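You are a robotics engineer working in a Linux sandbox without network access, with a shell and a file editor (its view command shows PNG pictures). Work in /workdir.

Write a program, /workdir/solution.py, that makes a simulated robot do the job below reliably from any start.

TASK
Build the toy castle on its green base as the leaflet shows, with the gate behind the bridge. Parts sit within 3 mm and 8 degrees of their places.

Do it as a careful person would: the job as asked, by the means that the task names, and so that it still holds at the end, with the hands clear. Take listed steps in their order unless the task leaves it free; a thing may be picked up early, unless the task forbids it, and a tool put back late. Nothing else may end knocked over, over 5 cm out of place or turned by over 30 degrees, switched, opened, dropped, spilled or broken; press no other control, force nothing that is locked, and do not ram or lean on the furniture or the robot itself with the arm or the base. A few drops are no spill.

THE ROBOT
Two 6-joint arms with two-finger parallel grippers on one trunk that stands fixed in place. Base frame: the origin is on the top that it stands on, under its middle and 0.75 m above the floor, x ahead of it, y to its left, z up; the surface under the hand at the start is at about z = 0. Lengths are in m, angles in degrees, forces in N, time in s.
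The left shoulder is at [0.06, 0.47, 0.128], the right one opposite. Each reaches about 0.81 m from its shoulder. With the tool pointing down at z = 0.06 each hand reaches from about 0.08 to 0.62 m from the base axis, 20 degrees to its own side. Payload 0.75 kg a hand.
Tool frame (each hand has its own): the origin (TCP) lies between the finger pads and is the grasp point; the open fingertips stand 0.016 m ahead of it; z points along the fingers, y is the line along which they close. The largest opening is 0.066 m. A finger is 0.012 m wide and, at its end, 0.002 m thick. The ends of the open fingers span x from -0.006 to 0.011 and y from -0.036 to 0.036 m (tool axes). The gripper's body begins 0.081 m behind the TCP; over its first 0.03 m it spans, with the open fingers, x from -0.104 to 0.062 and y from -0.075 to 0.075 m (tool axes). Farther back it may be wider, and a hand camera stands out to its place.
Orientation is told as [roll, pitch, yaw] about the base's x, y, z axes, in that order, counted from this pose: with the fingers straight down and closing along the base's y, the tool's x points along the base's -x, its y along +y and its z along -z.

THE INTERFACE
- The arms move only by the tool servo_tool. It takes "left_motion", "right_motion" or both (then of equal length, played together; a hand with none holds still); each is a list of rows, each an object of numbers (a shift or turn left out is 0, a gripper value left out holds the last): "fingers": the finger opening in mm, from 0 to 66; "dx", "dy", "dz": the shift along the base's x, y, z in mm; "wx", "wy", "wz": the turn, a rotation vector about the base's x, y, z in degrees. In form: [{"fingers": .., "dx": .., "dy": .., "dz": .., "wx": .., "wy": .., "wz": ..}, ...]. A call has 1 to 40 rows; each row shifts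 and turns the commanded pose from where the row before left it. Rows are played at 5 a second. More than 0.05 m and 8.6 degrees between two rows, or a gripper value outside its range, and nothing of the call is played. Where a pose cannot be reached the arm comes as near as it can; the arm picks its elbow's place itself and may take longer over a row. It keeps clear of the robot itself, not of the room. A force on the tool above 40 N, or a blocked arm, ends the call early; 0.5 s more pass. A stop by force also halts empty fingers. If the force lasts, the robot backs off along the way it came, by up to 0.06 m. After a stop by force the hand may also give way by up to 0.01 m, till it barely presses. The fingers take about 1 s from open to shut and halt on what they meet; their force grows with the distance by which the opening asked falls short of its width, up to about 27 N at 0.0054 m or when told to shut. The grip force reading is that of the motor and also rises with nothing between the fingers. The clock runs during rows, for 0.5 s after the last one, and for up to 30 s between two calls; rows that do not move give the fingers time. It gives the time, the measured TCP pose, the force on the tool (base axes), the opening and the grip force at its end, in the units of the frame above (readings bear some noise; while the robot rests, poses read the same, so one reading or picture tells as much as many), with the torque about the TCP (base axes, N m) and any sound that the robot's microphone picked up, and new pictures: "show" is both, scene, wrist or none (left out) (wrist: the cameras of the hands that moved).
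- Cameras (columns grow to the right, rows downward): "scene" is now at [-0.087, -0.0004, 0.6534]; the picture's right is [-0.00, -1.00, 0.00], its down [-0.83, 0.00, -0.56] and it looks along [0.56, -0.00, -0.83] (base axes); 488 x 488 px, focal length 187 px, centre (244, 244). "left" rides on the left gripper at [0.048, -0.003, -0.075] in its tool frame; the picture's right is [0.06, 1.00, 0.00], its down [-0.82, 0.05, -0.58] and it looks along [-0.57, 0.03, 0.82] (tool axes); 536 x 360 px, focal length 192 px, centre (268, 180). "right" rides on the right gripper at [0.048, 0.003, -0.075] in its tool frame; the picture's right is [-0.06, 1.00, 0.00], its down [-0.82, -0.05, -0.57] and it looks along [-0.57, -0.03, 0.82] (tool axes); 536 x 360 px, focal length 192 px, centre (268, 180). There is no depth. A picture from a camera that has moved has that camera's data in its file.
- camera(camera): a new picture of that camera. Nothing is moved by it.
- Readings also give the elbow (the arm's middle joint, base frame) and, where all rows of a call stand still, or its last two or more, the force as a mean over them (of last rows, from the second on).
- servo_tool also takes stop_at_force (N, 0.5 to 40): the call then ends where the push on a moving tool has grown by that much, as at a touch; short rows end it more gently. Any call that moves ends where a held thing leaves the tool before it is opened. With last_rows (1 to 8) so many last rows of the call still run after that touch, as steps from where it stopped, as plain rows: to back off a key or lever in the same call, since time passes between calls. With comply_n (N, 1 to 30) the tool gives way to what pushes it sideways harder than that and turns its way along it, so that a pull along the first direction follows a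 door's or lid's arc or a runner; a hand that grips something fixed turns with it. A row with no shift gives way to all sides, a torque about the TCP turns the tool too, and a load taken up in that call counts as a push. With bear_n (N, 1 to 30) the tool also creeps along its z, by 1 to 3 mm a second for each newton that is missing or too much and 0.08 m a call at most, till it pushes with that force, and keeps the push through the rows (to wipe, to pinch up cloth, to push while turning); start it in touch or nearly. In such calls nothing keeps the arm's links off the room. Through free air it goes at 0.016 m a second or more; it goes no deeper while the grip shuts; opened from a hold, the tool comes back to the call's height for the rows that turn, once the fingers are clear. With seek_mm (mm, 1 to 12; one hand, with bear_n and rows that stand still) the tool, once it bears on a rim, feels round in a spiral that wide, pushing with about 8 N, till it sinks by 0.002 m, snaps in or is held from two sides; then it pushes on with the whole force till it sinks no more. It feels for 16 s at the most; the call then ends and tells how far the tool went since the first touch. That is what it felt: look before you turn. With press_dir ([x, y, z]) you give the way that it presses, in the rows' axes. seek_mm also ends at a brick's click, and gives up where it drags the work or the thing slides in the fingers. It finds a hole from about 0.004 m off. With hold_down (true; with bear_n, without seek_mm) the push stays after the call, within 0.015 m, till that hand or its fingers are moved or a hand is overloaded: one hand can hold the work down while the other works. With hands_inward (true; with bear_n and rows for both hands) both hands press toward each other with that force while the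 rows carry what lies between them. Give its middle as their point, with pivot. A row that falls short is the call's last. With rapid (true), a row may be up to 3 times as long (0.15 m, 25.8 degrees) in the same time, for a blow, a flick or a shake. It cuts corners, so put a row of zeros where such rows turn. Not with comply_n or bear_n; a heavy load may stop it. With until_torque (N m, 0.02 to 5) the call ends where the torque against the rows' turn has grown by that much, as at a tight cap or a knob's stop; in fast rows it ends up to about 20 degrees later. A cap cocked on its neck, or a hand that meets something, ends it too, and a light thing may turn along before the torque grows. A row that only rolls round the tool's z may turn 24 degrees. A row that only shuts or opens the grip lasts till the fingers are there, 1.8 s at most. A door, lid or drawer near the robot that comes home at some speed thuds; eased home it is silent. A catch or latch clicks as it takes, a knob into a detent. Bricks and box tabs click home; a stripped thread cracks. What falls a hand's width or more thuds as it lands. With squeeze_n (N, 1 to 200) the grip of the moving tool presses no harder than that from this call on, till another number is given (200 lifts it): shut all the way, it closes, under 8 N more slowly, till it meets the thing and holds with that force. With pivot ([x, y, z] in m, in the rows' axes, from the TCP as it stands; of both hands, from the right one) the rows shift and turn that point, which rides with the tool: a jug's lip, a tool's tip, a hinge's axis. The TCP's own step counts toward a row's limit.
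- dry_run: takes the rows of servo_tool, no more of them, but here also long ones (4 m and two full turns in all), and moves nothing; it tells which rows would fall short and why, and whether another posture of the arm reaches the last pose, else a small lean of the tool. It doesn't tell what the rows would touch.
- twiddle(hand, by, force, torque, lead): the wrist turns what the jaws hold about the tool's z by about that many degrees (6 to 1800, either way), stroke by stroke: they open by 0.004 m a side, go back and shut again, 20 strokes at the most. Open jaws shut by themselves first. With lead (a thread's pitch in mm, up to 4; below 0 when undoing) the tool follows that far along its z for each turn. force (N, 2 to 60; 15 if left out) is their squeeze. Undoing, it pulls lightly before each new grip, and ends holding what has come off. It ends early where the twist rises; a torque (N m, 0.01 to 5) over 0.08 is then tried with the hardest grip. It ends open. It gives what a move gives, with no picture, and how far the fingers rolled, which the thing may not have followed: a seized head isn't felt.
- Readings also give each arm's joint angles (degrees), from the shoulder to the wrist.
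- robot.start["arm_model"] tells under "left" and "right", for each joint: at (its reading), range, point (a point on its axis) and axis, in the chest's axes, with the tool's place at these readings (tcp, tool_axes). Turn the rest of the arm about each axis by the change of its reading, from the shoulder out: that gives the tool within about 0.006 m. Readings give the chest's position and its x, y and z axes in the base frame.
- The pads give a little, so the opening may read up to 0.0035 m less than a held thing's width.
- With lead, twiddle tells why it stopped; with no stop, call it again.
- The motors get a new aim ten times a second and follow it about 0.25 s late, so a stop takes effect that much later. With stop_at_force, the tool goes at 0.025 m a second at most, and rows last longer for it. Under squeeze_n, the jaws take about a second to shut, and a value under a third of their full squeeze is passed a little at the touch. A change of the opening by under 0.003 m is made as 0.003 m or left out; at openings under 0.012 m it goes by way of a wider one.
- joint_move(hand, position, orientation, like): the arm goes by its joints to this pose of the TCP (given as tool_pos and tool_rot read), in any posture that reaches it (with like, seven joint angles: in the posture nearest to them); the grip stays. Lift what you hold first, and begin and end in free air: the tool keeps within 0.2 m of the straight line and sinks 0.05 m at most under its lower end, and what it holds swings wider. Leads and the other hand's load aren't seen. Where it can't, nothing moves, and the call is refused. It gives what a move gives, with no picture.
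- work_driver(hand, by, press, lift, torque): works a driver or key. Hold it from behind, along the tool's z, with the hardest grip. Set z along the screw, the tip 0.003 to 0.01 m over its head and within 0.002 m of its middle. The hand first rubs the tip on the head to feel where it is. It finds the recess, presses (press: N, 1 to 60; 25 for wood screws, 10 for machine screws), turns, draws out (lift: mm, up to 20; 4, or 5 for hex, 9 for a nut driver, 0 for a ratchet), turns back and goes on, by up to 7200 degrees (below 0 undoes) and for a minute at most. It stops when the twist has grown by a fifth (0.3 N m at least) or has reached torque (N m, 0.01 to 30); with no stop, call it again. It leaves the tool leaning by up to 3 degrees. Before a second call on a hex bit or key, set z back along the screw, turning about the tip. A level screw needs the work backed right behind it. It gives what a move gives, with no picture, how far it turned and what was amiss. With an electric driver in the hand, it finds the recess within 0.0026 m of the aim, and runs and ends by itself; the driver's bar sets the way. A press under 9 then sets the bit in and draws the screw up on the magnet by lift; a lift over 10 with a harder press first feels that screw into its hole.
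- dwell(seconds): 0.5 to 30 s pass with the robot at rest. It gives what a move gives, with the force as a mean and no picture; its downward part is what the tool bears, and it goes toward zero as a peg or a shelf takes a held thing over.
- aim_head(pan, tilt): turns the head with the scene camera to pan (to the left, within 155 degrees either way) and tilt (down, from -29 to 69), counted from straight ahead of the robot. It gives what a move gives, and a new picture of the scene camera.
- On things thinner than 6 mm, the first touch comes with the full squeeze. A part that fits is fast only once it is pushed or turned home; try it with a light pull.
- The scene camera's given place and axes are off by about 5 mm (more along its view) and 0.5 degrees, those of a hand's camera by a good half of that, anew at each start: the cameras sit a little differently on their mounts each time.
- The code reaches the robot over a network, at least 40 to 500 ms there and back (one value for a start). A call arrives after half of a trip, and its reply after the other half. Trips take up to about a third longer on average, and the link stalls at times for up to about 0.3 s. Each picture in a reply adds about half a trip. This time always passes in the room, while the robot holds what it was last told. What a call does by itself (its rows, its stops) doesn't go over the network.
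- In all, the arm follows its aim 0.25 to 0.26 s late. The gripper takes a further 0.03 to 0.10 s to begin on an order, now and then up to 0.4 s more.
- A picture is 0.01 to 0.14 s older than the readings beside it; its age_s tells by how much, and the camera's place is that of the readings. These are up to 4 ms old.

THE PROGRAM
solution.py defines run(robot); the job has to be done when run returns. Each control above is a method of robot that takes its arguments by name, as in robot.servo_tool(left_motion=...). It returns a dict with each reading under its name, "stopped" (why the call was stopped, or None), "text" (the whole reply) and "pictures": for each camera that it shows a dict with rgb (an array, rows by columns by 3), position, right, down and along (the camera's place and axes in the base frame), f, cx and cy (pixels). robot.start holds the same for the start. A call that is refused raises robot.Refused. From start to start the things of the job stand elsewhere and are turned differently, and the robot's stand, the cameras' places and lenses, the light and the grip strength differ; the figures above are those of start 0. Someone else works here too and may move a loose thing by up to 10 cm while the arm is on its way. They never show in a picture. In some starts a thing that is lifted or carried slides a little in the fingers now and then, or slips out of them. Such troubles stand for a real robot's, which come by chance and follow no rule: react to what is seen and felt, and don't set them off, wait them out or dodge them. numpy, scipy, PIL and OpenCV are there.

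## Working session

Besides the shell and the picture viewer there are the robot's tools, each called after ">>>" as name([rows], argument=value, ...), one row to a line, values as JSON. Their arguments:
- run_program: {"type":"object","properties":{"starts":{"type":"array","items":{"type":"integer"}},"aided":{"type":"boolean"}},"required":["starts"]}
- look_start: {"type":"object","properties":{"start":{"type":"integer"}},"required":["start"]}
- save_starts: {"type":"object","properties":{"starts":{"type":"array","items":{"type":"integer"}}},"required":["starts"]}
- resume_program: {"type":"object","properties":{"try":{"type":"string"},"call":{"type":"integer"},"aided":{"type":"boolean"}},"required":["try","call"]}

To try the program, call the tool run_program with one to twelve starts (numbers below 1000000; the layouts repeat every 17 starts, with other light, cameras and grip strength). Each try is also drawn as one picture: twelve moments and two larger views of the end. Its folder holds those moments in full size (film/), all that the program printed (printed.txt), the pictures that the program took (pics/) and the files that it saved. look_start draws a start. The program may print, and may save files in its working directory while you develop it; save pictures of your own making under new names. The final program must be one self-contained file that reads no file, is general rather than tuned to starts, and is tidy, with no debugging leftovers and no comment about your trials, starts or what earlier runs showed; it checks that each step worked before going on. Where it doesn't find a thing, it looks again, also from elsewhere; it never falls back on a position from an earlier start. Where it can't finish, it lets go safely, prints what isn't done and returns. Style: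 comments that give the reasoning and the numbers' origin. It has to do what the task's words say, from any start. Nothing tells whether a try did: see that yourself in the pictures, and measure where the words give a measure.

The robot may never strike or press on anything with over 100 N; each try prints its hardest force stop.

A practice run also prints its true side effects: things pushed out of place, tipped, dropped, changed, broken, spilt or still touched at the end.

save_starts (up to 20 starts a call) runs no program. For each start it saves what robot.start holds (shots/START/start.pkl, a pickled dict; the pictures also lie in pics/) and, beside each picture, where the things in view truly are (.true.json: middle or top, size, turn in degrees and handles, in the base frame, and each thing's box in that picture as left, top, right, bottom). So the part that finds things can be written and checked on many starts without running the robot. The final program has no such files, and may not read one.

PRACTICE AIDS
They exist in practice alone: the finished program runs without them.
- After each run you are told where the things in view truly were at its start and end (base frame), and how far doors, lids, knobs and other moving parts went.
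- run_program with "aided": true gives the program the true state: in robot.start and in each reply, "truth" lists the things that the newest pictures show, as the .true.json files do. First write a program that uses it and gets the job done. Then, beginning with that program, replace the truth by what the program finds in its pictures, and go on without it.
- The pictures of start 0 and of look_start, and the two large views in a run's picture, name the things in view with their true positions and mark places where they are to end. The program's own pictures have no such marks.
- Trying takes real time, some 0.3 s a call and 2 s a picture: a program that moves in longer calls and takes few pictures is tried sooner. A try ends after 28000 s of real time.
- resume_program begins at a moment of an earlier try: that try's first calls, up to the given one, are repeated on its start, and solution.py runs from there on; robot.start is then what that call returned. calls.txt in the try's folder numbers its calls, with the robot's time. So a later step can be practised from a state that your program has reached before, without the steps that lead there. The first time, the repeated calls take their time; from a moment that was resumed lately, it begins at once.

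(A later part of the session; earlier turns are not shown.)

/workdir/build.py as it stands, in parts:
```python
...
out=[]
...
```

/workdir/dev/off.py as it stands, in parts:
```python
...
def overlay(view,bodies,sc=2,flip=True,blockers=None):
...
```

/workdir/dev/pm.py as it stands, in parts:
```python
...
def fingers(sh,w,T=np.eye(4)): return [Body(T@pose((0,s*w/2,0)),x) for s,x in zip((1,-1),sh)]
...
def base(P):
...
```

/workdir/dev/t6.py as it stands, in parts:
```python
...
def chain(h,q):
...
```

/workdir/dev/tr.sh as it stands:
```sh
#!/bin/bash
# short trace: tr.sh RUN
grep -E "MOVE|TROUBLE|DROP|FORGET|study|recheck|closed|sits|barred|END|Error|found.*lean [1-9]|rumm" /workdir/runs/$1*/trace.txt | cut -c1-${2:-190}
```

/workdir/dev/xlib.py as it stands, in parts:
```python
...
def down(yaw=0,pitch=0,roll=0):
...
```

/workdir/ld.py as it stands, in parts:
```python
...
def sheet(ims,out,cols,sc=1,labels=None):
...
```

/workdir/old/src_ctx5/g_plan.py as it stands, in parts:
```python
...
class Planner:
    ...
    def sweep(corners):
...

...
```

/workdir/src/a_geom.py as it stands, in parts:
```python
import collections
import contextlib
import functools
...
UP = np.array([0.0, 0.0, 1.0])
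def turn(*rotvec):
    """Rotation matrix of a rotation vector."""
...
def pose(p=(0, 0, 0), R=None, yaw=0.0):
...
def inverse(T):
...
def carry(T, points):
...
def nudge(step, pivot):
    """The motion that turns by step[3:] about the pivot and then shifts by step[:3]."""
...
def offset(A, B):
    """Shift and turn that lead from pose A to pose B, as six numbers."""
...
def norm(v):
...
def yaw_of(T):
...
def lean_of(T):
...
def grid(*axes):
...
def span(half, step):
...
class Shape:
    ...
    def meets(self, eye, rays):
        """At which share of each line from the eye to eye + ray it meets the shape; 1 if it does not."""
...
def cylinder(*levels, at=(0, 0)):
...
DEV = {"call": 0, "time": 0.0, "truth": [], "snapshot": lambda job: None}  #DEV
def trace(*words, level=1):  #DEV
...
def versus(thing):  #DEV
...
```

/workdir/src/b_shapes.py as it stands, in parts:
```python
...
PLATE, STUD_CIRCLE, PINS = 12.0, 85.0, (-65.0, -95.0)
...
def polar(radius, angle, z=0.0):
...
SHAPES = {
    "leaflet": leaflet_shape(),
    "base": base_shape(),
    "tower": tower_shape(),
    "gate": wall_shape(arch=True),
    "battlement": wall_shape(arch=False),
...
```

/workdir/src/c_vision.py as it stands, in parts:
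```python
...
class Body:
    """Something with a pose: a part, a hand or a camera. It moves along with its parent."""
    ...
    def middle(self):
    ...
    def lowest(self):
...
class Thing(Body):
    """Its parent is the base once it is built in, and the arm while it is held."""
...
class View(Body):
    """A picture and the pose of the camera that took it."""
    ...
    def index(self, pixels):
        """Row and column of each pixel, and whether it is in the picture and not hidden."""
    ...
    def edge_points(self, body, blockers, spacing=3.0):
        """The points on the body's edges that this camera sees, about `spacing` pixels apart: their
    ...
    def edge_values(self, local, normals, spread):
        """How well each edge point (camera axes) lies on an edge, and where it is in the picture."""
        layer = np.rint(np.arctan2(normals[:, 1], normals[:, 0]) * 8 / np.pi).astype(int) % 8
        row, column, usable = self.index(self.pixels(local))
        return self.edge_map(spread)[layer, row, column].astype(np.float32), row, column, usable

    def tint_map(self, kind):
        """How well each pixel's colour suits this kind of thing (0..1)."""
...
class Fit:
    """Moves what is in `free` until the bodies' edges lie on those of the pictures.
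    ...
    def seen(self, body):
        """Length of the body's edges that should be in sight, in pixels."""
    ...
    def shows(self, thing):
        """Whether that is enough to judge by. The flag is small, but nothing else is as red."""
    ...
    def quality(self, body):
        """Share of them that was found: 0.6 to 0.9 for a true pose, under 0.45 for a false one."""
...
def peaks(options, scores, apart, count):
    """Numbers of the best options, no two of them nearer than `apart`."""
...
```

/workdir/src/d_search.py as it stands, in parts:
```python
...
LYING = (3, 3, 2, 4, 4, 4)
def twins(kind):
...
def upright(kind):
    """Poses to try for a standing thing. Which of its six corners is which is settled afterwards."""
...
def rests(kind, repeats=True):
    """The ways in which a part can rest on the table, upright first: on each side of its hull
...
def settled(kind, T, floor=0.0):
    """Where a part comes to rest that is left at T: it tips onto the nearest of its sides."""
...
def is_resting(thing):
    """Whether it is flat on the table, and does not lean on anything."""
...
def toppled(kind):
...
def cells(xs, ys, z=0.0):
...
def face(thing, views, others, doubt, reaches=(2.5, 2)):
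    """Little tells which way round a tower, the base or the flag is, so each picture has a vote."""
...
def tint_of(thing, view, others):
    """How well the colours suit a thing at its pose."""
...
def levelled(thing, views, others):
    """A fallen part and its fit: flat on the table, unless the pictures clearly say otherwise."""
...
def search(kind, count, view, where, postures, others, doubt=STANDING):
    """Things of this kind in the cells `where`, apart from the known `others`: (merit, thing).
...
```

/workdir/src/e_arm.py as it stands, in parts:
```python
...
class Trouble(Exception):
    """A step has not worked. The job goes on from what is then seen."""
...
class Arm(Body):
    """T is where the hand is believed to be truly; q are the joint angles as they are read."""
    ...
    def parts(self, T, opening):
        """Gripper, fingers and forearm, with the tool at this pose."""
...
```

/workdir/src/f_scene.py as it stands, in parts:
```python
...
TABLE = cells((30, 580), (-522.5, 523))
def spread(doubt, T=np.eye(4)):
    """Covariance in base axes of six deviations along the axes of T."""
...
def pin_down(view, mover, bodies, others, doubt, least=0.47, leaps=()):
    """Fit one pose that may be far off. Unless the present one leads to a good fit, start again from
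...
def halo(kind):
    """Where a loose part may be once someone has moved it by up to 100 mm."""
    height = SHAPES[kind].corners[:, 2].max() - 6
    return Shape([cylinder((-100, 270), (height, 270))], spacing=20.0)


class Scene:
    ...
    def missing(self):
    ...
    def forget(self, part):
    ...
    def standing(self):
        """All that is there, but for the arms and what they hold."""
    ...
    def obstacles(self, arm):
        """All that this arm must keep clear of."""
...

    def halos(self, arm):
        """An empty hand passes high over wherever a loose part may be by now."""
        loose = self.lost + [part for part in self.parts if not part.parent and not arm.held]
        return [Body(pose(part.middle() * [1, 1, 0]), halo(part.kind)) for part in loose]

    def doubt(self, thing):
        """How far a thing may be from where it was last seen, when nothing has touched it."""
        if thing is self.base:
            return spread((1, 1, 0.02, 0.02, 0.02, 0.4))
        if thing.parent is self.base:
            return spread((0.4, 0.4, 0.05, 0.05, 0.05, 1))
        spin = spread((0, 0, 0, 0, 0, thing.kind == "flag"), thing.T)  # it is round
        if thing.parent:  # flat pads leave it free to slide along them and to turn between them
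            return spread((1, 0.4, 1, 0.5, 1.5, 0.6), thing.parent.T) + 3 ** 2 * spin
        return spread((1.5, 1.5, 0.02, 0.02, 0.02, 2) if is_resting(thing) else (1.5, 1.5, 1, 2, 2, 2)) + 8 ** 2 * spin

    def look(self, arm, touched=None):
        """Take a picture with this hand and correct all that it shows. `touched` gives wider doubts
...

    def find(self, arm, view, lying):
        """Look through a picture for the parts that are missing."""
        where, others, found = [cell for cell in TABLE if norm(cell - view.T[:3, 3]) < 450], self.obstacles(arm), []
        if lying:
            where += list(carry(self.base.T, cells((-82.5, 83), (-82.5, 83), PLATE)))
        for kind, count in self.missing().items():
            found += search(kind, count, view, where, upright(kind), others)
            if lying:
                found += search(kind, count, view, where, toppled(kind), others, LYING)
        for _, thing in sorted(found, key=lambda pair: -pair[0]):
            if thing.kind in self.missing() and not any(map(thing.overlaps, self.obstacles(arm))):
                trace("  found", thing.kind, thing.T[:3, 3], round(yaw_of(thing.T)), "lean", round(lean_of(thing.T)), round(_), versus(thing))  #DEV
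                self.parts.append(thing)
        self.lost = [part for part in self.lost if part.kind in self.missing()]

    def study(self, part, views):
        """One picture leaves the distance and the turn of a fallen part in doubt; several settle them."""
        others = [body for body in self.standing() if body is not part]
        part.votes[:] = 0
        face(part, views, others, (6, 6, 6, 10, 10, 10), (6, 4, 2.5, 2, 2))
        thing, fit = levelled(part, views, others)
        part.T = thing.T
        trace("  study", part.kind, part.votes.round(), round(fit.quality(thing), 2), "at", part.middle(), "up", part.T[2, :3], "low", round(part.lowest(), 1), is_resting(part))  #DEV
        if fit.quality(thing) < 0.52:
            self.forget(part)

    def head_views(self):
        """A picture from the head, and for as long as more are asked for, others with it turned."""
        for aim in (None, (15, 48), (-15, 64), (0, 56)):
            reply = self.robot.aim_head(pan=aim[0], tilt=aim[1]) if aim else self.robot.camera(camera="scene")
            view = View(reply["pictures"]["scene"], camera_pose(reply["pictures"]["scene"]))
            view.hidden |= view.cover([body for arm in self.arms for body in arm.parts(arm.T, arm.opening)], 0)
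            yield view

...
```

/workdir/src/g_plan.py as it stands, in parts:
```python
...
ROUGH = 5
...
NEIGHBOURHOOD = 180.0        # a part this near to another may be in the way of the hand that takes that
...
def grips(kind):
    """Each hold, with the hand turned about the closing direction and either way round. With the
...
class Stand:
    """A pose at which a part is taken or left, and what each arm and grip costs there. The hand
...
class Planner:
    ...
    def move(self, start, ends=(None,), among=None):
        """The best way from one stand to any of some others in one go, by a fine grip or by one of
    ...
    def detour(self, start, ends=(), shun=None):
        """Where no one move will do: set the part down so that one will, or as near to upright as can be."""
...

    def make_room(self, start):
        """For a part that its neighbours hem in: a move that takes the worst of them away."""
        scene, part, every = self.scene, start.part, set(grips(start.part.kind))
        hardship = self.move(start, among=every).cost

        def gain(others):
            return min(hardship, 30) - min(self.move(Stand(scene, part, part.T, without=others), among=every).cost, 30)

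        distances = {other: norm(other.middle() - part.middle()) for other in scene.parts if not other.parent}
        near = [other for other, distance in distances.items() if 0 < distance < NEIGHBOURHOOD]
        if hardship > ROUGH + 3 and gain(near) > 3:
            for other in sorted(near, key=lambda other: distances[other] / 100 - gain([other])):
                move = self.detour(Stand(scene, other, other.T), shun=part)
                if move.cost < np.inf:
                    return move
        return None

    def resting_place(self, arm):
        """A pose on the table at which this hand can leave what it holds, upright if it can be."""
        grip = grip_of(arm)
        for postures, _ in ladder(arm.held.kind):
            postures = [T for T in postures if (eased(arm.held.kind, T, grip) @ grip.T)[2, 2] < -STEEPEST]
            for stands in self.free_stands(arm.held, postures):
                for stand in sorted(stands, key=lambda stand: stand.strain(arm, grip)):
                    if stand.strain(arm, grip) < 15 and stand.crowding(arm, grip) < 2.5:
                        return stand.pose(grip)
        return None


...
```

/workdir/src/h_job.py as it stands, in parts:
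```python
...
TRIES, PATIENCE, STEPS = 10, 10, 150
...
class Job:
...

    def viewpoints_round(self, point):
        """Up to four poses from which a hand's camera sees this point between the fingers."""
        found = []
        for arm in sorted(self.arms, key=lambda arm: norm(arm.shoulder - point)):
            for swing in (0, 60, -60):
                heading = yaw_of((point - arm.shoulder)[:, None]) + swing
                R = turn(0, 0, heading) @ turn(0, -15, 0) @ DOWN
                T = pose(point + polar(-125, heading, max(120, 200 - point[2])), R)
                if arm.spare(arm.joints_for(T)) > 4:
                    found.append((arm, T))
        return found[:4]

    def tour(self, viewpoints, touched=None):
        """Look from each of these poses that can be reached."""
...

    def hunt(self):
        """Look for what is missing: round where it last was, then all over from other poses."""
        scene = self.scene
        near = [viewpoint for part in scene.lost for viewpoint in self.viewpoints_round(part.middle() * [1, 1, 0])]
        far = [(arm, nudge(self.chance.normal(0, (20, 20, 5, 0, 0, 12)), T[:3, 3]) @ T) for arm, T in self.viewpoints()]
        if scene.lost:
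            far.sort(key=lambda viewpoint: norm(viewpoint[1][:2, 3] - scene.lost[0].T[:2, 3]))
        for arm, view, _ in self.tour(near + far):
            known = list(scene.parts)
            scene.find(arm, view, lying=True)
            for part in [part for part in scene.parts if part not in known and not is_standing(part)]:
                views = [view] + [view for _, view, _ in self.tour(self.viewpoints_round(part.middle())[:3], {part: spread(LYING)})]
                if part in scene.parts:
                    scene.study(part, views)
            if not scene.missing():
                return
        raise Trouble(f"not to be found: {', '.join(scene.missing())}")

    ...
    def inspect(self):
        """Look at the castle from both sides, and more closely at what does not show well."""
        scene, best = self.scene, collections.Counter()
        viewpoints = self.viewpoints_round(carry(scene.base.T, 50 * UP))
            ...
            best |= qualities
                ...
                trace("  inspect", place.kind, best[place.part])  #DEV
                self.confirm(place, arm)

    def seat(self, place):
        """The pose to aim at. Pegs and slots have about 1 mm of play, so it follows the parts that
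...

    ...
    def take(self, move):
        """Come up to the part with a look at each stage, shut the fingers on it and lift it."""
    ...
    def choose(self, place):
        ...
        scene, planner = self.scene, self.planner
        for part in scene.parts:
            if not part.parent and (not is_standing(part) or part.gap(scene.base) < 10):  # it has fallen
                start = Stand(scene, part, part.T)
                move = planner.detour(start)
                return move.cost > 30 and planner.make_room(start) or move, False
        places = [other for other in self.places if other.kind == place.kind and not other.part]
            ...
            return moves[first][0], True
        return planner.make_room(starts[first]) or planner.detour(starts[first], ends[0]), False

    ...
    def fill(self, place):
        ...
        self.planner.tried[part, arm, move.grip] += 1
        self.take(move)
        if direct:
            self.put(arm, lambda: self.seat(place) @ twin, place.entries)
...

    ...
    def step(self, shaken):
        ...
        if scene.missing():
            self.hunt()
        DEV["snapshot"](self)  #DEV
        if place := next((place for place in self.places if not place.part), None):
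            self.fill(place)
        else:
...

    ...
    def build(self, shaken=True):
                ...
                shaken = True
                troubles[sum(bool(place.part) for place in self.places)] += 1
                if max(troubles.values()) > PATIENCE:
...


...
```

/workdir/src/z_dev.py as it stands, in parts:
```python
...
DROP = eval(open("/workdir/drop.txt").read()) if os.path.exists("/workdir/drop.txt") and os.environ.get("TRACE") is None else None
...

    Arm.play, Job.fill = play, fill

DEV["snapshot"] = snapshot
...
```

```bash
cd /workdir; cp -r src old/src_ctx6
cat >> src/d_search.py <<'E'


def first_met(bodies, eye, rays):
    return np.min([body.meets(eye, rays) for body in bodies], 0)


class Witness:
    """Tells for many poses at once how well a part there would suit a picture. The known `others`
    may hide it, and edges that they account for do not speak for it."""

    def __init__(self, view, kind, others):
        self.view, self.kind = copy.copy(view), kind
        pixels = grid(*(range(0, size, 2) for size in view.hidden.shape))[:, ::-1]
        rays = np.c_[(pixels - view.centre) / view.f, np.ones(len(pixels))] @ view.T[:3, :3].T
        self.depth = 1000 * first_met(others, view.T[:3, 3], 1000 * rays).reshape(len(view.hidden) // 2, -1)
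        known = np.zeros(view.hidden.shape, np.uint8)
        for body in others:
            known[view.index(view.edge_points(body, others, 1.0)[1])[:2]] = 1
        new = cv2.dilate(known, np.ones((3, 3), np.uint8))[..., None] == 0
        self.view.slopes, self.view.maps = [slope * new for slope in view.slopes], {}

    def evidence(self, turns, shifts, blur):
        view, shape = self.view, SHAPES[self.kind]
        turns = (turns.transpose(0, 2, 1) @ view.T[:3, :3]).astype(np.float32)
        shifts = carry(inverse(view.T), shifts)[:, None].astype(np.float32)
        some = np.linspace(0, len(shape.points) - 1, 130).astype(int)
        local, steps, left, right, inside = (v.astype(np.float32) @ turns for v in (
            shape.points[some], shape.steps[some], shape.left[some], shape.right[some], shape.inside[:30]))
        local, inside = local + shifts, inside + shifts
        row, column, usable = view.index(view.pixels(inside))
        usable &= inside[..., 2] < self.depth[row // 2, column // 2]
        tint = (view.tint_map(self.kind)[row, column] * usable).sum(1, float) / (usable.sum(1) + 1)
        left, right = ((local * side).sum(2) < 0 for side in (left, right))
        along = view.pixels(local + steps) - view.pixels(local)
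        values, row, column, usable = view.edge_values(local, along[..., ::-1] * [-1, 1], blur)
        usable &= np.where(shape.soft[some], left ^ right, left | right) & (local[..., 2] < self.depth[row // 2, column // 2] + 3)
        return ((values * tint[:, None] - BASE) * usable * np.linalg.norm(along, axis=2)).sum(1)


BASE = 0.25


def rummage(kind, views, centre, reach, others):
    """Likely poses within `reach` of the centre for a part that may lean on others, turned any way.
    Poses are drawn at random and let down onto what is known; the best are varied, ever less."""
    shape, rng = SHAPES[kind], np.random.default_rng(0)
    witnesses = [Witness(view, kind, others) for view in views]
    xs, eye = span(reach + 100, 3), centre * [1, 1, 0] + 1e5 * UP
    heights = eye[2] * (1 - first_met(others, eye, grid(xs, xs, [-eye[2]]))).reshape(len(xs), -1)
    heights = cv2.erode(heights, np.ones((3, 3), np.uint8))
    skin = np.vstack([shape.corners[::2], shape.skin[::6]]) - shape.middle
    postures = Rotation.from_matrix([T[:3, :3] for T in rests(kind)[:1] * 3 + rests(kind)])
    turns = Rotation.from_rotvec(np.outer(rng.uniform(0, 7, N0), UP)) * postures[rng.integers(len(postures), size=N0)]
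    turns = Rotation.concatenate([turns, Rotation.random(N0 * 2, rng)])
    spots = rng.uniform(-reach, reach, (len(turns), 2))
    for size, blur in STAGES:
        R = turns.as_matrix()
        points = skin @ R.transpose(0, 2, 1)
        i, j = np.clip((points[..., :2] + spots[:, None] - xs[0]) / 3 + 0.5, 0, len(xs) - 1).astype(int).T
        middles = np.c_[centre[:2] + spots, (heights[i, j].T - points[..., 2]).max(1)]
        shifts = middles - R @ shape.middle
        scores = np.concatenate([sum(witness.evidence(R[k:k + 2000], shifts[k:k + 2000], blur) for witness in witnesses) for k in range(0, len(R), 2000)])
        marks = np.c_[middles, shape.radius * R[:, :, 2], 20 * R[:, :, 0]]
        best = peaks(marks, scores, 2 * size + 6, 5 * size + 6)
        trace("   rumm", size, blur, scores[best[:5]], middles[best[0]], R[best[0], :, 2], level=3)  #DEV
        parents = np.r_[best, rng.choice(best, N1)]
        scatter = size * rng.normal(size=(len(parents), 5)) * (np.arange(len(parents)) >= len(best))[:, None]
        turns = Rotation.from_rotvec(scatter[:, 2:] / shape.radius) * turns[parents]
        spots = spots[parents] + scatter[:, :2]
    return [pose(shifts[k], R[k]) for k in best]


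N0, N1 = 5000, 5000
STAGES = ((14, 13), (12, 13), (10, 9), (8, 9), (6, 9), (5, 5), (4, 5), (3, 5), (2, 3), (2, 3), (0, 3))
E
sed -i 's/^import contextlib$/import contextlib\nimport copy/' src/a_geom.py
sed -i 's/np.arctan2(normals\[:, 1\], normals\[:, 0\]) \* 8/np.arctan2(normals[..., 1], normals[..., 0]) * 8/' src/c_vision.py
cat > dev/r1.py <<'E'
"""rummage on a stored case: r1.py name [nviews] [reach]"""
from off import *
import d_search
def load(name):
    c=pickle.load(open(f'/workdir/cases/{name}.pkl','rb')); views=[]
    for v in c['views']:
        w=View(v['pic'],v['T']); w.hidden=np.unpackbits(v['hidden'])[:w.hidden.size].reshape(w.hidden.shape)>0; views.append(w)
    return c,views,[Thing(k,T) for k,T in c['known']]
if __name__=='__main__':
    c,views,known=load(sys.argv[1]); views=views[:int(sys.argv[2]) if len(sys.argv)>2 else 4]
    kind,T=c['lost'][0]; print(kind,T[:3,3],len(c['views']))
    t=time.time(); Ts=rummage(kind,views,T[:3,3],float(sys.argv[3]) if len(sys.argv)>3 else 150,known); print('time',time.time()-t)
    res=[]
    for T in Ts:
        th=Thing(kind,T); fit=Fit(views,[th],{th:(6,6,6,10,10,10)},known,(6,4,2.5,2))
        print(th.middle(),th.T[:3,2],'q %.2f seen %.0f ev %.0f'%(fit.quality(th),fit.seen(th),fit.evidence(th)),[round(tint_of(th,v,known),2) for v in views]); res.append((fit.evidence(th),th))
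    th=max(res,key=lambda r:r[0])[1]
    ld.sheet([cv2.resize(np.ascontiguousarray(overlay(v,[th],blockers=[th,*known])),None,fx=.7,fy=.7,interpolation=cv2.INTER_AREA) for v in views],'/workdir/tmp/a.png',2)
E
cd dev; TRACE=3 python r1.py keep1
```

```text
keep [344.19  11.15  96.04] 5
   0    rumm 14 13 [75.23 67.26 63.03 56.91 52.66] [367.42  -7.79  81.86] [ 0.23 -0.36  0.9 ]
   0    rumm 12 13 [80.87 75.23 74.67 74.31 73.45] [361.07 -24.77 141.98] [ 0.05 -0.19  0.98]
   0    rumm 10 9 [63.24 52.16 50.39 49.99 49.49] [358.81  -8.06  93.01] [ 0.23 -0.37  0.9 ]
   0    rumm 8 9 [63.24 59.95 58.21 57.27 53.71] [358.81  -8.06  93.01] [ 0.23 -0.37  0.9 ]
   0    rumm 6 9 [72.03 66.91 63.08 59.57 58.26] [359.11  -8.03  83.13] [ 0.19 -0.33  0.92]
   0    rumm 5 5 [42.27 38.83 37.28 34.35 32.63] [359.11  -8.03  83.13] [ 0.19 -0.33  0.92]
   0    rumm 4 5 [42.27 38.83 38.13 36.6  34.35] [359.11  -8.03  83.13] [ 0.19 -0.33  0.92]
   0    rumm 3 5 [43.49 41.05 40.3  39.44 38.59] [359.07  -7.04  83.2 ] [ 0.14 -0.35  0.92]
   0    rumm 2 3 [20.24 20.01 18.74 17.99 16.66] [357.75  -8.57  84.15] [ 0.18 -0.32  0.93]
   0    rumm 2 3 [23.14 20.67 20.57 20.08 19.38] [357.56  -7.31  83.22] [ 0.14 -0.36  0.92]
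   0    rumm 0 3 [23.14 21.34 20.57 20.45 19.38] [357.56  -7.31  83.22] [ 0.14 -0.36  0.92]
time 7.580013275146484
[357.35  -7.    79.23] [ 0.16 -0.32  0.93] q 0.62 seen 1329 ev 231 [np.float64(0.72), np.float64(0.59), np.float64(0.71), np.float64(0.57)]
[358.76  -9.93  87.57] [ 0.16 -0.32  0.93] q 0.74 seen 1422 ev 406 [np.float64(0.76), np.float64(0.61), np.float64(0.71), np.float64(0.61)]
[358.77  -9.94  87.55] [ 0.16 -0.32  0.93] q 0.73 seen 1404 ev 394 [np.float64(0.77), np.float64(0.65), np.float64(0.7), np.float64(0.62)]
[358.77  -9.91  87.54] [ 0.16 -0.32  0.93] q 0.73 seen 1400 ev 399 [np.float64(0.77), np.float64(0.54), np.float64(0.69), np.float64(0.6)]
[358.75  -9.95  87.56] [ 0.16 -0.32  0.93] q 0.73 seen 1400 ev 395 [np.float64(0.78), np.float64(0.61), np.float64(0.66), np.float64(0.64)]
[358.77  -9.93  87.58] [ 0.16 -0.32  0.93] q 0.74 seen 1407 ev 414 [np.float64(0.77), np.float64(0.61), np.float64(0.68), np.float64(0.61)]
```

View /workdir/tmp/a.png

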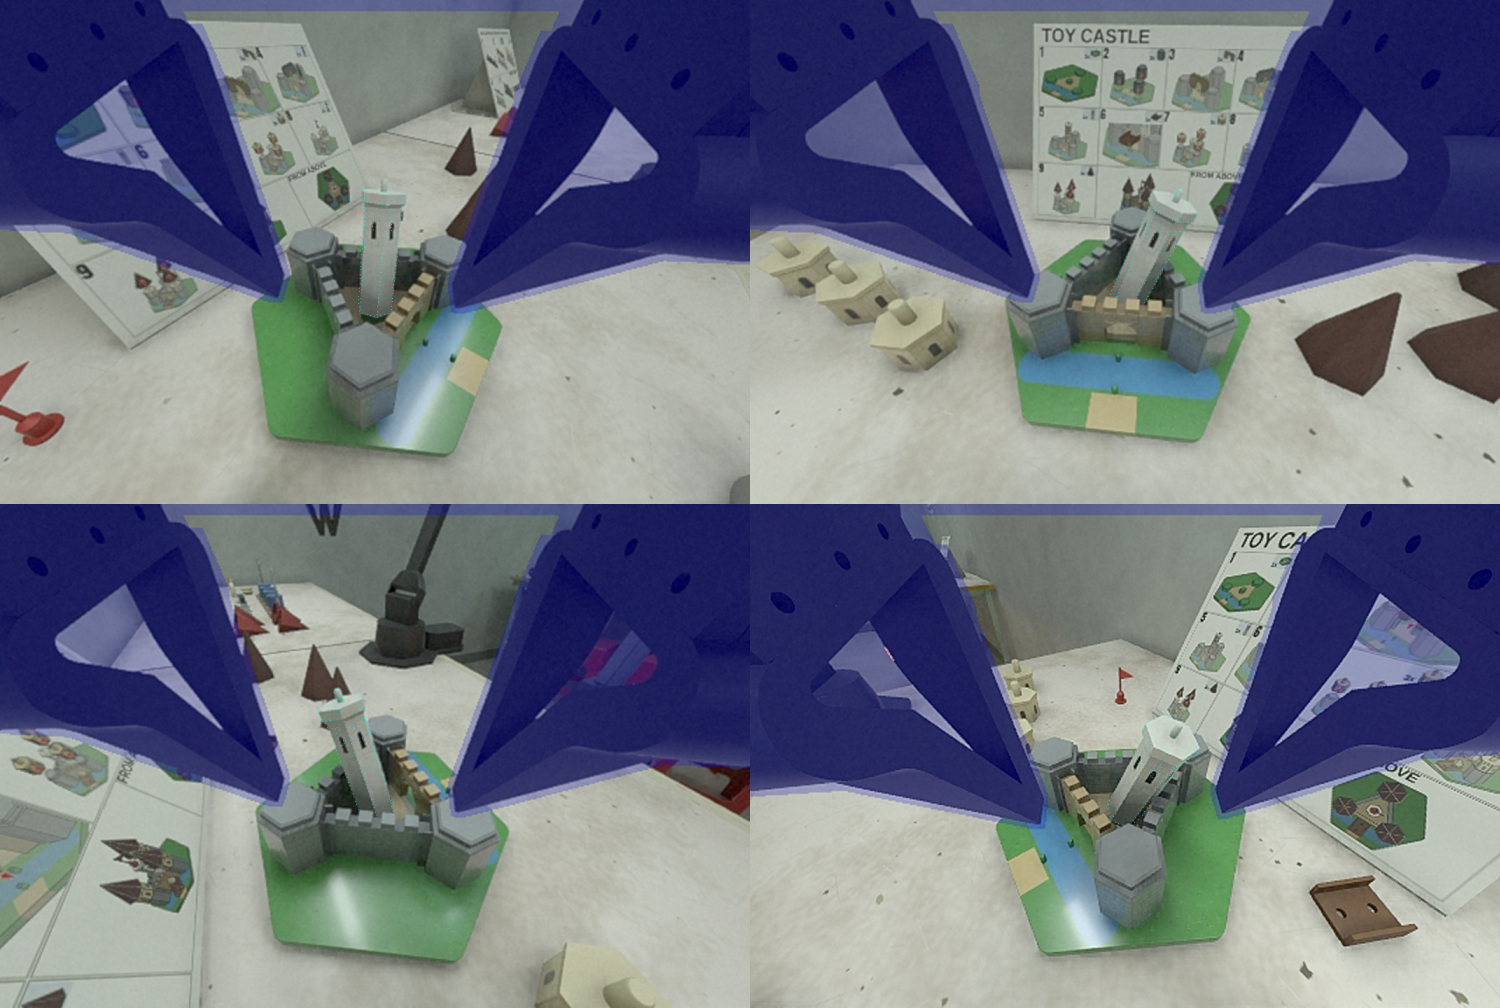

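```bash
cd /workdir; python - <<'E'
import re
def sub(f,a,b):
    s=open(f).read(); assert s.count(a)==1,(f,a,s.count(a)); open(f,'w').write(s.replace(a,b))
def cut(f,a,b,new):
    s=open(f).read(); i=s.index(a); j=s.index(b,i) if b else len(s); open(f,'w').write(s[:i]+new+s[j:])
d='src/d_search.py'
cut(d,'def first_met',None,'''def first_met(bodies, eye, rays):
    return np.min([body.meets(eye, rays) for body in bodies], 0)


class Witness:
    """Tells for many poses at once how well a part there would suit a picture. The known `others`
    may hide it, and edges that they account for do not speak for it."""

    def __init__(self, view, kind, others):
        self.view, self.kind = copy.copy(view), kind
        pixels = grid(*(range(0, size, 2) for size in view.hidden.shape))[:, ::-1]
        rays = np.c_[(pixels - view.centre) / view.f, np.ones(len(pixels))] @ view.T[:3, :3].T
        self.depth = 1000 * first_met(others, view.T[:3, 3], 1000 * rays).reshape(len(view.hidden) // 2, -1)
        known = np.zeros(view.hidden.shape, np.uint8)
        for body in others:
            known[view.index(view.edge_points(body, others, 1.0)[1])[:2]] = 1
        new = cv2.dilate(known, np.ones((3, 3), np.uint8))[..., None] == 0
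        self.view.slopes, self.view.maps = [slope * new for slope in view.slopes], {}

    def evidence(self, turns, shifts, blur):
        """The length of the edges that are found, less a quarter of all that should be in sight."""
        view, shape = self.view, SHAPES[self.kind]
        turns = (turns.transpose(0, 2, 1) @ view.T[:3, :3]).astype(np.float32)
        shifts = carry(inverse(view.T), shifts)[:, None].astype(np.float32)
        inside = shape.inside[:30] @ turns + shifts
        row, column, usable = view.index(view.pixels(inside))
        usable &= inside[..., 2] < self.depth[row // 2, column // 2]
        tint = (view.tint_map(self.kind)[row, column] * usable).sum(1, float) / (usable.sum(1) + 1)
        some = np.linspace(0, len(shape.points) - 1, 130).astype(int)
        local, steps, *sides = (vectors[some].astype(np.float32) @ turns
                                for vectors in (shape.points, shape.steps, shape.left, shape.right))
        local += shifts
        left, right = ((local * side).sum(2) < 0 for side in sides)
        along = view.pixels(local + steps) - view.pixels(local)
        values, row, column, usable = view.edge_values(local, along[..., ::-1] * [-1, 1], blur)
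        usable &= np.where(shape.soft[some], left ^ right, left | right)
        usable &= local[..., 2] < self.depth[row // 2, column // 2] + 3
        return ((values * tint[:, None] - 0.25) * usable * np.linalg.norm(along, axis=2)).sum(1)


def rummage(kind, views, centre, reach, others):
    """Likely poses within `reach` of the centre for a part that may lean on others, turned any way.
    Poses are drawn at random and let down onto what is known; the best are varied, ever less."""
    shape, chance, count = SHAPES[kind], np.random.default_rng(0), 5000
    witnesses = [Witness(view, kind, others) for view in views]
    xs, eye = span(reach + 100, 3), np.r_[centre[:2], 1e5]
    heights = eye[2] * (1 - first_met(others, eye, grid(xs, xs, [-eye[2]]))).reshape(len(xs), -1)
    heights = cv2.erode(heights, np.ones((3, 3), np.uint8))  # so that it can sink in beside a wall
    skin = np.vstack([shape.corners[::2], shape.skin[::6]]) - shape.middle
    postures = [T[:3, :3] for T in rests(kind) + 3 * [np.eye(4)]]
    turns = np.array([turn(0, 0, chance.uniform(0, 360)) @ postures[k % len(postures)] for k in range(count)])
    turns = np.vstack([turns, Rotation.random(2 * count, chance).as_matrix()])
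    spots = chance.uniform(-reach, reach, (len(turns), 2))
    for size, blur in zip((14, 12, 10, 8, 6, 5, 4, 3, 2, 0), (13, 13, 9, 9, 9, 5, 5, 5, 3, 3)):  # mm, pixels
        points = skin @ turns.transpose(0, 2, 1)
        i, j = np.clip((points[..., :2] + spots[:, None] - xs[0]) / 3 + 0.5, 0, len(xs) - 1).astype(int).T
        middles = np.c_[centre[:2] + spots, (heights[i, j].T - points[..., 2]).max(1)]
        shifts = middles - turns @ shape.middle
        scores = np.concatenate([sum(witness.evidence(turns[batch], shifts[batch], blur) for witness in witnesses)
                                 for batch in np.array_split(np.arange(len(turns)), 6)])
        best = peaks(np.c_[middles, shape.radius * turns[..., 2], 20 * turns[..., 0]], scores, size + 14, 5 * size + 6)
        trace("   rumm", size, blur, scores[best[:5]], middles[best[0]], turns[best[0], :, 2], level=3)  #DEV
        parents = np.r_[best, chance.choice(best, count)]
        scatter = np.vstack([np.zeros((len(best), 5)), chance.normal(0, size, (count, 5))])
        turns = Rotation.from_rotvec(scatter[:, 2:] / shape.radius).as_matrix() @ turns[parents]
        spots = spots[parents] + scatter[:, :2]
    return [pose(shifts[k], turns[n]) for n, k in enumerate(best)]
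''')
f='src/f_scene.py'
sub(f,'cylinder((-100, 270), (height, 270))','cylinder((-250, 270), (height, 270))')
cut(f,'    def halos','    def doubt','''    def halos(self, arm):
        """An empty hand passes high over wherever a loose part may be by now. One that has slipped
        out over the base may have stayed that high."""
        loose = self.lost + [part for part in self.parts if not part.parent and not arm.held]
        lifts = [part.lowest() * (norm(part.middle()[:2] - self.base.T[:2, 3]) < 130) for part in loose]
        return [Body(pose([*part.middle()[:2], lift]), halo(part.kind)) for part, lift in zip(loose, lifts)]

''')
cut(f,'    def find(self','    def head_views','''    def find(self, arm, view, lying):
        """Look through a picture for the parts that are missing, and return those that it shows."""
        where = [cell for cell in TABLE if norm(cell - view.T[:3, 3]) < 450]
        if lying:
            where += list(carry(self.base.T, cells((-82.5, 83), (-82.5, 83), PLATE)))
        others, known, found = self.obstacles(arm), len(self.parts), []
        for kind, count in self.missing().items():
            found += search(kind, count, view, where, upright(kind), others)
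            if lying:
                found += search(kind, count, view, where, toppled(kind), others, LYING)
        for _, thing in sorted(found, key=lambda pair: -pair[0]):
            if thing.kind in self.missing() and not any(map(thing.overlaps, self.obstacles(arm))):
                trace("  found", thing.kind, thing.T[:3, 3], round(yaw_of(thing.T)), "lean", round(lean_of(thing.T)), round(_), versus(thing))  #DEV
                self.parts.append(thing)
        return self.parts[known:]

    def study(self, kind, views, centre, reach, guesses=()):
        """Look for a missing part in several pictures at once, however it lies."""
        others, found = self.standing(), []
        for T in [*guesses, *rummage(kind, views, centre, reach, others)]:
            thing = Thing(kind, T)
            face(thing, views, others, (6, 6, 6, 10, 10, 10), (6, 4, 2.5, 2))
            thing, fit = levelled(thing, views, others)
            tint = max(tint_of(thing, view, others) for view in views)
            trace("   study", kind, f"q {fit.quality(thing):.2f} ev {fit.evidence(thing):.0f} tint {tint:.2f} at", thing.middle(), "up", thing.T[2, :3], "low", round(thing.lowest(), 1), is_resting(thing), any(map(thing.overlaps, others)), level=2)  #DEV
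            if fit.quality(thing) > 0.55 and fit.shows(thing) and tint > 0.5 and not any(map(thing.overlaps, others)):
                found.append((fit.evidence(thing), thing))
        if found:
            self.parts.append(max(found, key=lambda pair: pair[0])[1])
            trace("  STUDY", kind, reach, [round(e) for e, _ in found], "at", self.parts[-1].middle(), "up", self.parts[-1].T[2, :3], "low", round(self.parts[-1].lowest(), 1))  #DEV
        if not found: trace("  STUDY", kind, reach, "nothing")  #DEV

''')
g='src/g_plan.py'
cut(g,'    def make_room','    def resting_place','''    def make_room(self, start, built):
        """For a part that its neighbours hem in: a move that takes the worst of them away. If it has
        fallen into the castle, that is taken down again as far as it must be, the last part first."""
        scene, part, every = self.scene, start.part, set(grips(start.part.kind))
        hardship = self.move(start, among=every).cost

        def gain(others):
            return min(hardship, 30) - min(self.move(Stand(scene, part, part.T, without=others), among=every).cost, 30)

        distances = {other: norm(other.middle() - part.middle()) for other in scene.parts if not other.parent}
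        near = [other for other, distance in distances.items() if 0 < distance < NEIGHBOURHOOD]
        if hardship > ROUGH + 3 and gain(near) > 3:
            culprits = sorted(near, key=lambda other: distances[other] / 100 - gain([other]))
        else:
            culprits = built[-1:] if hardship == np.inf and gain(near + built) > 3 else []
        moves = (self.detour(Stand(scene, other, other.T), shun=part) for other in culprits)
        return next((move for move in moves if move.cost < np.inf), None)

''')
h='src/h_job.py'
sub(h,'def viewpoints_round(self, point):\n        """Up to four poses from which a hand\'s camera sees this point between the fingers."""','def viewpoints_round(self, point, away=125):\n        """Up to four poses from which a hand\'s camera sees this point between the fingers."""')
sub(h,'polar(-125, heading,','polar(-away, heading,')
cut(h,'    def hunt','    def seat','''    def sweep(self, viewpoints):
        """Search the view from each of these poses, till nothing is missing; returns the views. One
        picture leaves a fallen part's distance and turn in doubt, so a find is seen from more sides."""
        scene, views = self.scene, []
        for arm, view, _ in self.tour(viewpoints):
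            views.append(view)
            for part in scene.find(arm, view, lying=True):
                more = [view for _, view, _ in self.tour(self.viewpoints_round(part.middle())[:3], {part: spread(LYING)})]
                scene.parts = [other for other in scene.parts if other is not part]
                scene.study(part.kind, [view, *more], part.middle(), 35, [part.T])
            if not scene.missing():
                break
        return views

    def hunt(self):
        """Look for what is missing: round where it last was, down into the castle, then all over."""
        scene, castle = self.scene, self.scene.base.T[:3, 3]
        for centre, away in [*((part.middle() * [1, 1, 0], 125) for part in scene.lost[-3:]), (castle, 30)]:
            views = self.sweep(self.viewpoints_round(centre + self.chance.normal(0, (10, 10, 0)), away))
            for kind in scene.missing() if views else ():
                scene.study(kind, views, centre, 150)
            if not scene.missing():
                break
        else:
            far = [(arm, nudge(self.chance.normal(0, (20, 20, 5, 0, 0, 12)), T[:3, 3]) @ T) for arm, T in self.viewpoints()]
            centre = scene.lost[0].middle() if scene.lost else castle
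            self.sweep(sorted(far, key=lambda viewpoint: norm(viewpoint[1][:2, 3] - centre[:2])))
        if scene.missing():
            raise Trouble(f"not to be found: {', '.join(scene.missing())}")
        scene.lost = []
        for place, part in itertools.product(self.places, scene.parts):
            if not (place.part or part.parent) and self.sits_well(place, part):  # it has fallen into place
                part.T, part.parent, place.part = settled(part.kind, part.T, place.T[2, 3]), scene.base, part
                trace("  ADOPT", part.kind)  #DEV

    # Places

    def built(self):
        return [place.part for place in self.places if place.part]

    def reopen(self, part):
        """Count a part as loose again."""
        for place in self.places:
            if place.part is part:
                place.part = part.parent = None

    def sits_well(self, place, part):
        """Whether the part is within the task's 3 mm and 8 degrees, less the doubt in the pictures."""
        errors = [offset(self.scene.base.T @ place.T @ twin, part.T) for twin in twins(place.kind)]
        if place.part: trace("  sits", place.kind, min(errors, key=lambda error: norm(error[3:])), versus(part), versus(self.scene.base))  #DEV
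        return part.kind == place.kind and norm(errors[0][:3]) < 2.7 and min(norm(error[3:]) for error in errors) < 6.5

    def confirm(self, place, arm):
        """See that a part sits in its place, from here or else from other sides. If it does not, it
        is a loose part again. One that is hidden from all sides is left as it is."""
        scene, part, shown = self.scene, place.part, None
        touched = {part: spread((1.5, 1.5, 0.05, 0.05, 0.05, 3))}
        first = arm, *scene.look(arm, touched)
        for _, view, qualities in itertools.chain([first], self.tour(self.viewpoints_round(part.middle()), touched)):
            if qualities.get(part, 0) > 0.55 and self.sits_well(place, part):
                return True
            shown = view if part in qualities else shown
        if shown:
            self.reopen(part)
            if not pin_down(shown, part, [part], scene.standing(), spread((3, 3, 5, 5, 5, 5)), least=0.65):
                scene.forget(part)
        return not shown

    def inspect(self):
        """Look at the castle from both sides, and more closely at what does not show well, from the
        top down. What bears a part that sits well must sit well, too."""
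        scene, best, wrong = self.scene, collections.Counter(), []
        viewpoints, arm = self.viewpoints_round(carry(scene.base.T, 50 * UP)), self.arms[0]
        for arm, _, qualities in self.tour(dict(reversed(viewpoints)).items()):
            best |= qualities
        for place in reversed(self.places):
            if place.part and not any(other.part and place in other.on for other in self.places):
                if not (best[place.part] > 0.55 and self.sits_well(place, place.part) or self.confirm(place, arm)):
                    wrong.append(place.kind)
        if wrong:
            raise Trouble(f"out of place: {', '.join(wrong)}")

''')
sub(h,'''        for part in scene.parts:
            if not part.parent and (not is_standing''','''        for part in sorted(scene.parts, key=lambda part: -part.middle()[2]):
            if not part.parent and (not is_standing''')
sub(h,'planner.make_room(start) or move, False','planner.make_room(start, self.built()) or move, False')
sub(h,'planner.make_room(starts[first]) or','planner.make_room(starts[first], []) or')
sub(h,'''        self.take(move)
        if direct:''','''        self.reopen(part)
        self.take(move)
        if direct:''')
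sub(h,'''            self.confirm(place, arm)
        else:
            self.scene.look(arm)''','''            if not self.confirm(place, arm):
                raise Trouble(f"the {part.kind} has not stayed in its place")
        else:
            self.scene.look(arm)''')
sub(h,'''            self.hunt()
        DEV''','''            self.hunt()
        if shaken and self.built():
            self.inspect()
        DEV''')
sub(h,'troubles[sum(bool(place.part) for place in self.places)] += 1','troubles[len(self.built())] += 1')
E
sed -i 's/|study|/|STUDY|ADOPT|/; s/|rumm"/"/' dev/tr.sh
cd dev; TRACE=3 python r1.py keep1 | tail -12; cd ..; python build.py; echo "dict(places=range(15), r=(0,110), z=20, p=0.25)" > drop.txt
```

```text
   0    rumm 5 5 [43.16 32.86 30.95 30.75 25.34] [356.94  -9.47  84.11] [ 0.17 -0.33  0.93]
   0    rumm 4 5 [43.16 41.52 33.69 31.77 25.34] [356.94  -9.47  84.11] [ 0.17 -0.33  0.93]
   0    rumm 3 5 [43.16 42.34 37.69 36.62 35.21] [356.94  -9.47  84.11] [ 0.17 -0.33  0.93]
   0    rumm 2 3 [22.4  21.08 17.49 15.75 13.28] [358.59  -7.14  82.88] [ 0.16 -0.38  0.91]
   0    rumm 0 3 [22.75 21.57 20.37 17.05 16.23] [358.38  -6.15  83.1 ] [ 0.16 -0.36  0.92]
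time 6.129227161407471
[357.35  -7.    79.22] [ 0.16 -0.32  0.93] q 0.62 seen 1330 ev 231 [np.float64(0.72), np.float64(0.59), np.float64(0.71), np.float64(0.57)]
[358.77  -9.92  87.57] [ 0.16 -0.32  0.93] q 0.74 seen 1422 ev 407 [np.float64(0.76), np.float64(0.61), np.float64(0.71), np.float64(0.61)]
[358.76  -9.94  87.55] [ 0.16 -0.32  0.93] q 0.73 seen 1404 ev 397 [np.float64(0.77), np.float64(0.65), np.float64(0.7), np.float64(0.62)]
[358.78  -9.93  87.57] [ 0.16 -0.32  0.93] q 0.74 seen 1407 ev 411 [np.float64(0.77), np.float64(0.61), np.float64(0.68), np.float64(0.61)]
[358.75  -9.94  87.56] [ 0.16 -0.32  0.93] q 0.73 seen 1403 ev 396 [np.float64(0.78), np.float64(0.61), np.float64(0.66), np.float64(0.64)]
[357.01  -6.37  77.27] [-0.16  0.32 -0.93] q 0.54 seen 1070 ev 98 [np.float64(0.79), np.float64(0.61), np.float64(0.64), np.float64(0.59)]
2232 lines
```

```bash
cd /workdir; python - <<'E'
s=open('src/z_dev.py').read()
s=s.replace("    Arm.play, Job.fill = play, fill\n","    Arm.play, Job.fill, PATIENCE = play, fill, DROP.get('patience', 5)\n")
open('src/z_dev.py','w').write(s)
E
python build.py
```

```text
2232 lines
```

>>> run_program(starts=[11,16], aided=true)

```text
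start 11: the program ran to its end; ended at 2504 s after 1555 calls; force stops 0; side effects: none; picture: runs/020_start11/film.png
truly, at the start (base frame, m): castle base middle [0.352, 0.013, 0.013], turned -90.0 degrees; grey tower middle [0.164, 0.116, 0.035], turned -65.0 degrees; cream turret middle [0.291, 0.215, 0.035], turned -61.0 degrees; brown roof middle [0.318, -0.212, 0.05], turned -55.0 degrees; grey tower middle [0.174, 0.275, 0.035], turned 50.0 degrees; cream turret middle [0.334, 0.316, 0.035], turned -103.0 degrees; brown roof middle [0.323, -0.332, 0.05], turned -60.0 degrees; grey tower middle [0.251, 0.438, 0.035], turned 147.0 degrees; cream turret middle [0.367, 0.421, 0.035], turned -79.0 degrees; brown roof middle [0.43, -0.465, 0.05], turned -32.0 degrees; beige gate middle [0.127, -0.137, 0.029], turned -56.0 degrees; grey battlement middle [0.224, -0.242, 0.029], turned -72.0 degrees; grey battlement middle [0.176, -0.357, 0.029], turned -68.0 degrees; white keep middle [0.419, 0.219, 0.07], turned -108.0 degrees; red flag middle [0.518, 0.254, 0.035], turned -63.0 degrees; brown bridge middle [0.466, -0.183, 0.009], turned -117.0 degrees
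truly, at the end (base frame, m): castle base middle [0.352, 0.013, 0.013], turned -90.0 degrees; grey tower middle [0.312, 0.083, 0.047], turned -90.0 degrees; cream turret middle [0.438, 0.012, 0.109], turned 150.0 degrees; brown roof middle [0.321, -0.216, 0.05], turned -54.0 degrees; grey tower middle [0.434, 0.013, 0.047], turned 150.0 degrees; cream turret middle [0.31, -0.061, 0.109], turned -151.0 degrees; brown roof middle [0.32, -0.318, 0.05], turned -69.0 degrees; grey tower middle [0.312, -0.058, 0.047], turned 30.0 degrees; cream turret middle [0.311, 0.087, 0.109], turned -30.0 degrees; brown roof middle [0.432, -0.484, 0.05], turned -32.0 degrees; beige gate middle [0.31, 0.013, 0.041], turned -90.0 degrees; grey battlement middle [0.373, -0.025, 0.041], turned -150.0 degrees; grey battlement middle [0.374, 0.049, 0.041], turned 150.0 degrees; white keep middle [0.353, 0.013, 0.082], turned -90.0 degrees; red flag middle [0.353, 0.004, 0.175], turned -90.0 degrees; brown bridge middle [0.273, 0.013, 0.021], turned -90.0 degrees
Trouble: test drop.
Trouble: test drop.
Trouble: test drop.
Trouble: stopped in row 8 (left hand): the held thing left the tool; the commanded pose is now the measured one.
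Trouble: things are not where they were, near the tower.
Trouble: test drop.
Trouble: test drop.
Trouble: test drop.
Trouble: test drop.
Trouble: test drop.
Trouble: test drop.
Trouble: test drop.
Trouble: test drop.
Trouble: test drop.
Trouble: stopped in row 4 (right hand): the held thing left the tool; the commanded pose is now the measured one.
Trouble: stopped in row 7 (right hand): the held thing left the tool; the commanded pose is now the measured one.
Trouble: test drop.
Trouble: stopped in row 5 (right hand): the held thing left the tool; the commanded pose is now the measured one.
Trouble: stopped in row 7 (right hand): the held thing left the tool; the commanded pose is now the measured one.
Trouble: stopped in row 4 (right hand): the held thing left the tool; the commanded pose is now the measured one.
Not done: roof, roof, roof

start 16: the program ran to its end; ended at 3338 s after 2062 calls; force stops 0; side effects: none; picture: runs/020_start16/film.png
truly, at the start (base frame, m): castle base middle [0.326, 0.009, 0.013], turned -93.0 degrees; grey tower middle [0.22, 0.213, 0.035], turned -94.0 degrees; cream turret middle [0.336, 0.219, 0.035], turned -83.0 degrees; brown roof middle [0.328, -0.205, 0.05], turned -72.0 degrees; grey tower middle [0.169, 0.315, 0.035], turned 29.0 degrees; cream turret middle [0.329, 0.333, 0.035], turned -111.0 degrees; brown roof middle [0.3, -0.325, 0.05], turned -68.0 degrees; grey tower middle [0.246, 0.431, 0.035], turned 147.0 degrees; cream turret middle [0.475, 0.358, 0.035], turned -100.0 degrees; brown roof middle [0.393, -0.45, 0.05], turned -80.0 degrees; beige gate middle [0.166, -0.096, 0.029], turned -100.0 degrees; grey battlement middle [0.158, -0.272, 0.029], turned -56.0 degrees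; grey battlement middle [0.203, -0.461, 0.029], turned -58.0 degrees; white keep middle [0.508, 0.148, 0.07], turned -97.0 degrees; red flag middle [0.43, 0.202, 0.035], turned -104.0 degrees; brown bridge middle [0.464, -0.197, 0.009], turned -105.0 degrees
truly, at the end (base frame, m): castle base middle [0.326, 0.009, 0.013], turned -93.0 degrees; grey tower middle [0.289, 0.08, 0.047], turned -92.0 degrees; cream turret middle [0.281, -0.063, 0.109], turned -153.0 degrees; brown roof middle [0.28, -0.062, 0.169], turned 178.0 degrees; grey tower middle [0.283, -0.06, 0.047], turned 26.0 degrees; cream turret middle [0.288, 0.084, 0.109], turned -32.0 degrees; brown roof middle [0.287, 0.083, 0.169], turned -123.0 degrees; grey tower middle [0.408, 0.005, 0.047], turned 147.0 degrees; cream turret middle [0.411, 0.005, 0.109], turned 27.0 degrees; brown roof middle [0.412, 0.005, 0.169], turned -123.0 degrees; beige gate middle [0.285, 0.01, 0.041], turned -93.0 degrees; grey battlement middle [0.346, -0.029, 0.041], turned 28.0 degrees; grey battlement middle [0.35, 0.045, 0.041], turned -33.0 degrees; white keep middle [0.327, 0.008, 0.082], turned 147.0 degrees; red flag middle [0.327, -0.001, 0.175], turned -92.0 degrees; brown bridge middle [0.246, 0.012, 0.021], turned -93.0 degrees
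Trouble: test drop.
Trouble: things are not where they were, near the tower.
Trouble: test drop.
Trouble: things are not where they were, near the tower.
Trouble: things are not where they were, near the tower.
Trouble: test drop.
Trouble: the fingers have not shut on the tower as they should.
Trouble: the left arm cannot reach that far.
Trouble: test drop.
Trouble: test drop.
Trouble: test drop.
Trouble: test drop.
Trouble: test drop.
Trouble: test drop.
Trouble: not to be found: turret.
Trouble: not to be found: turret.
Trouble: not to be found: turret.
Trouble: not to be found: turret.
Trouble: test drop.
Trouble: test drop.
Trouble: test drop.
Trouble: test drop.
Trouble: test drop.
Trouble: test drop.
The castle is built.
```

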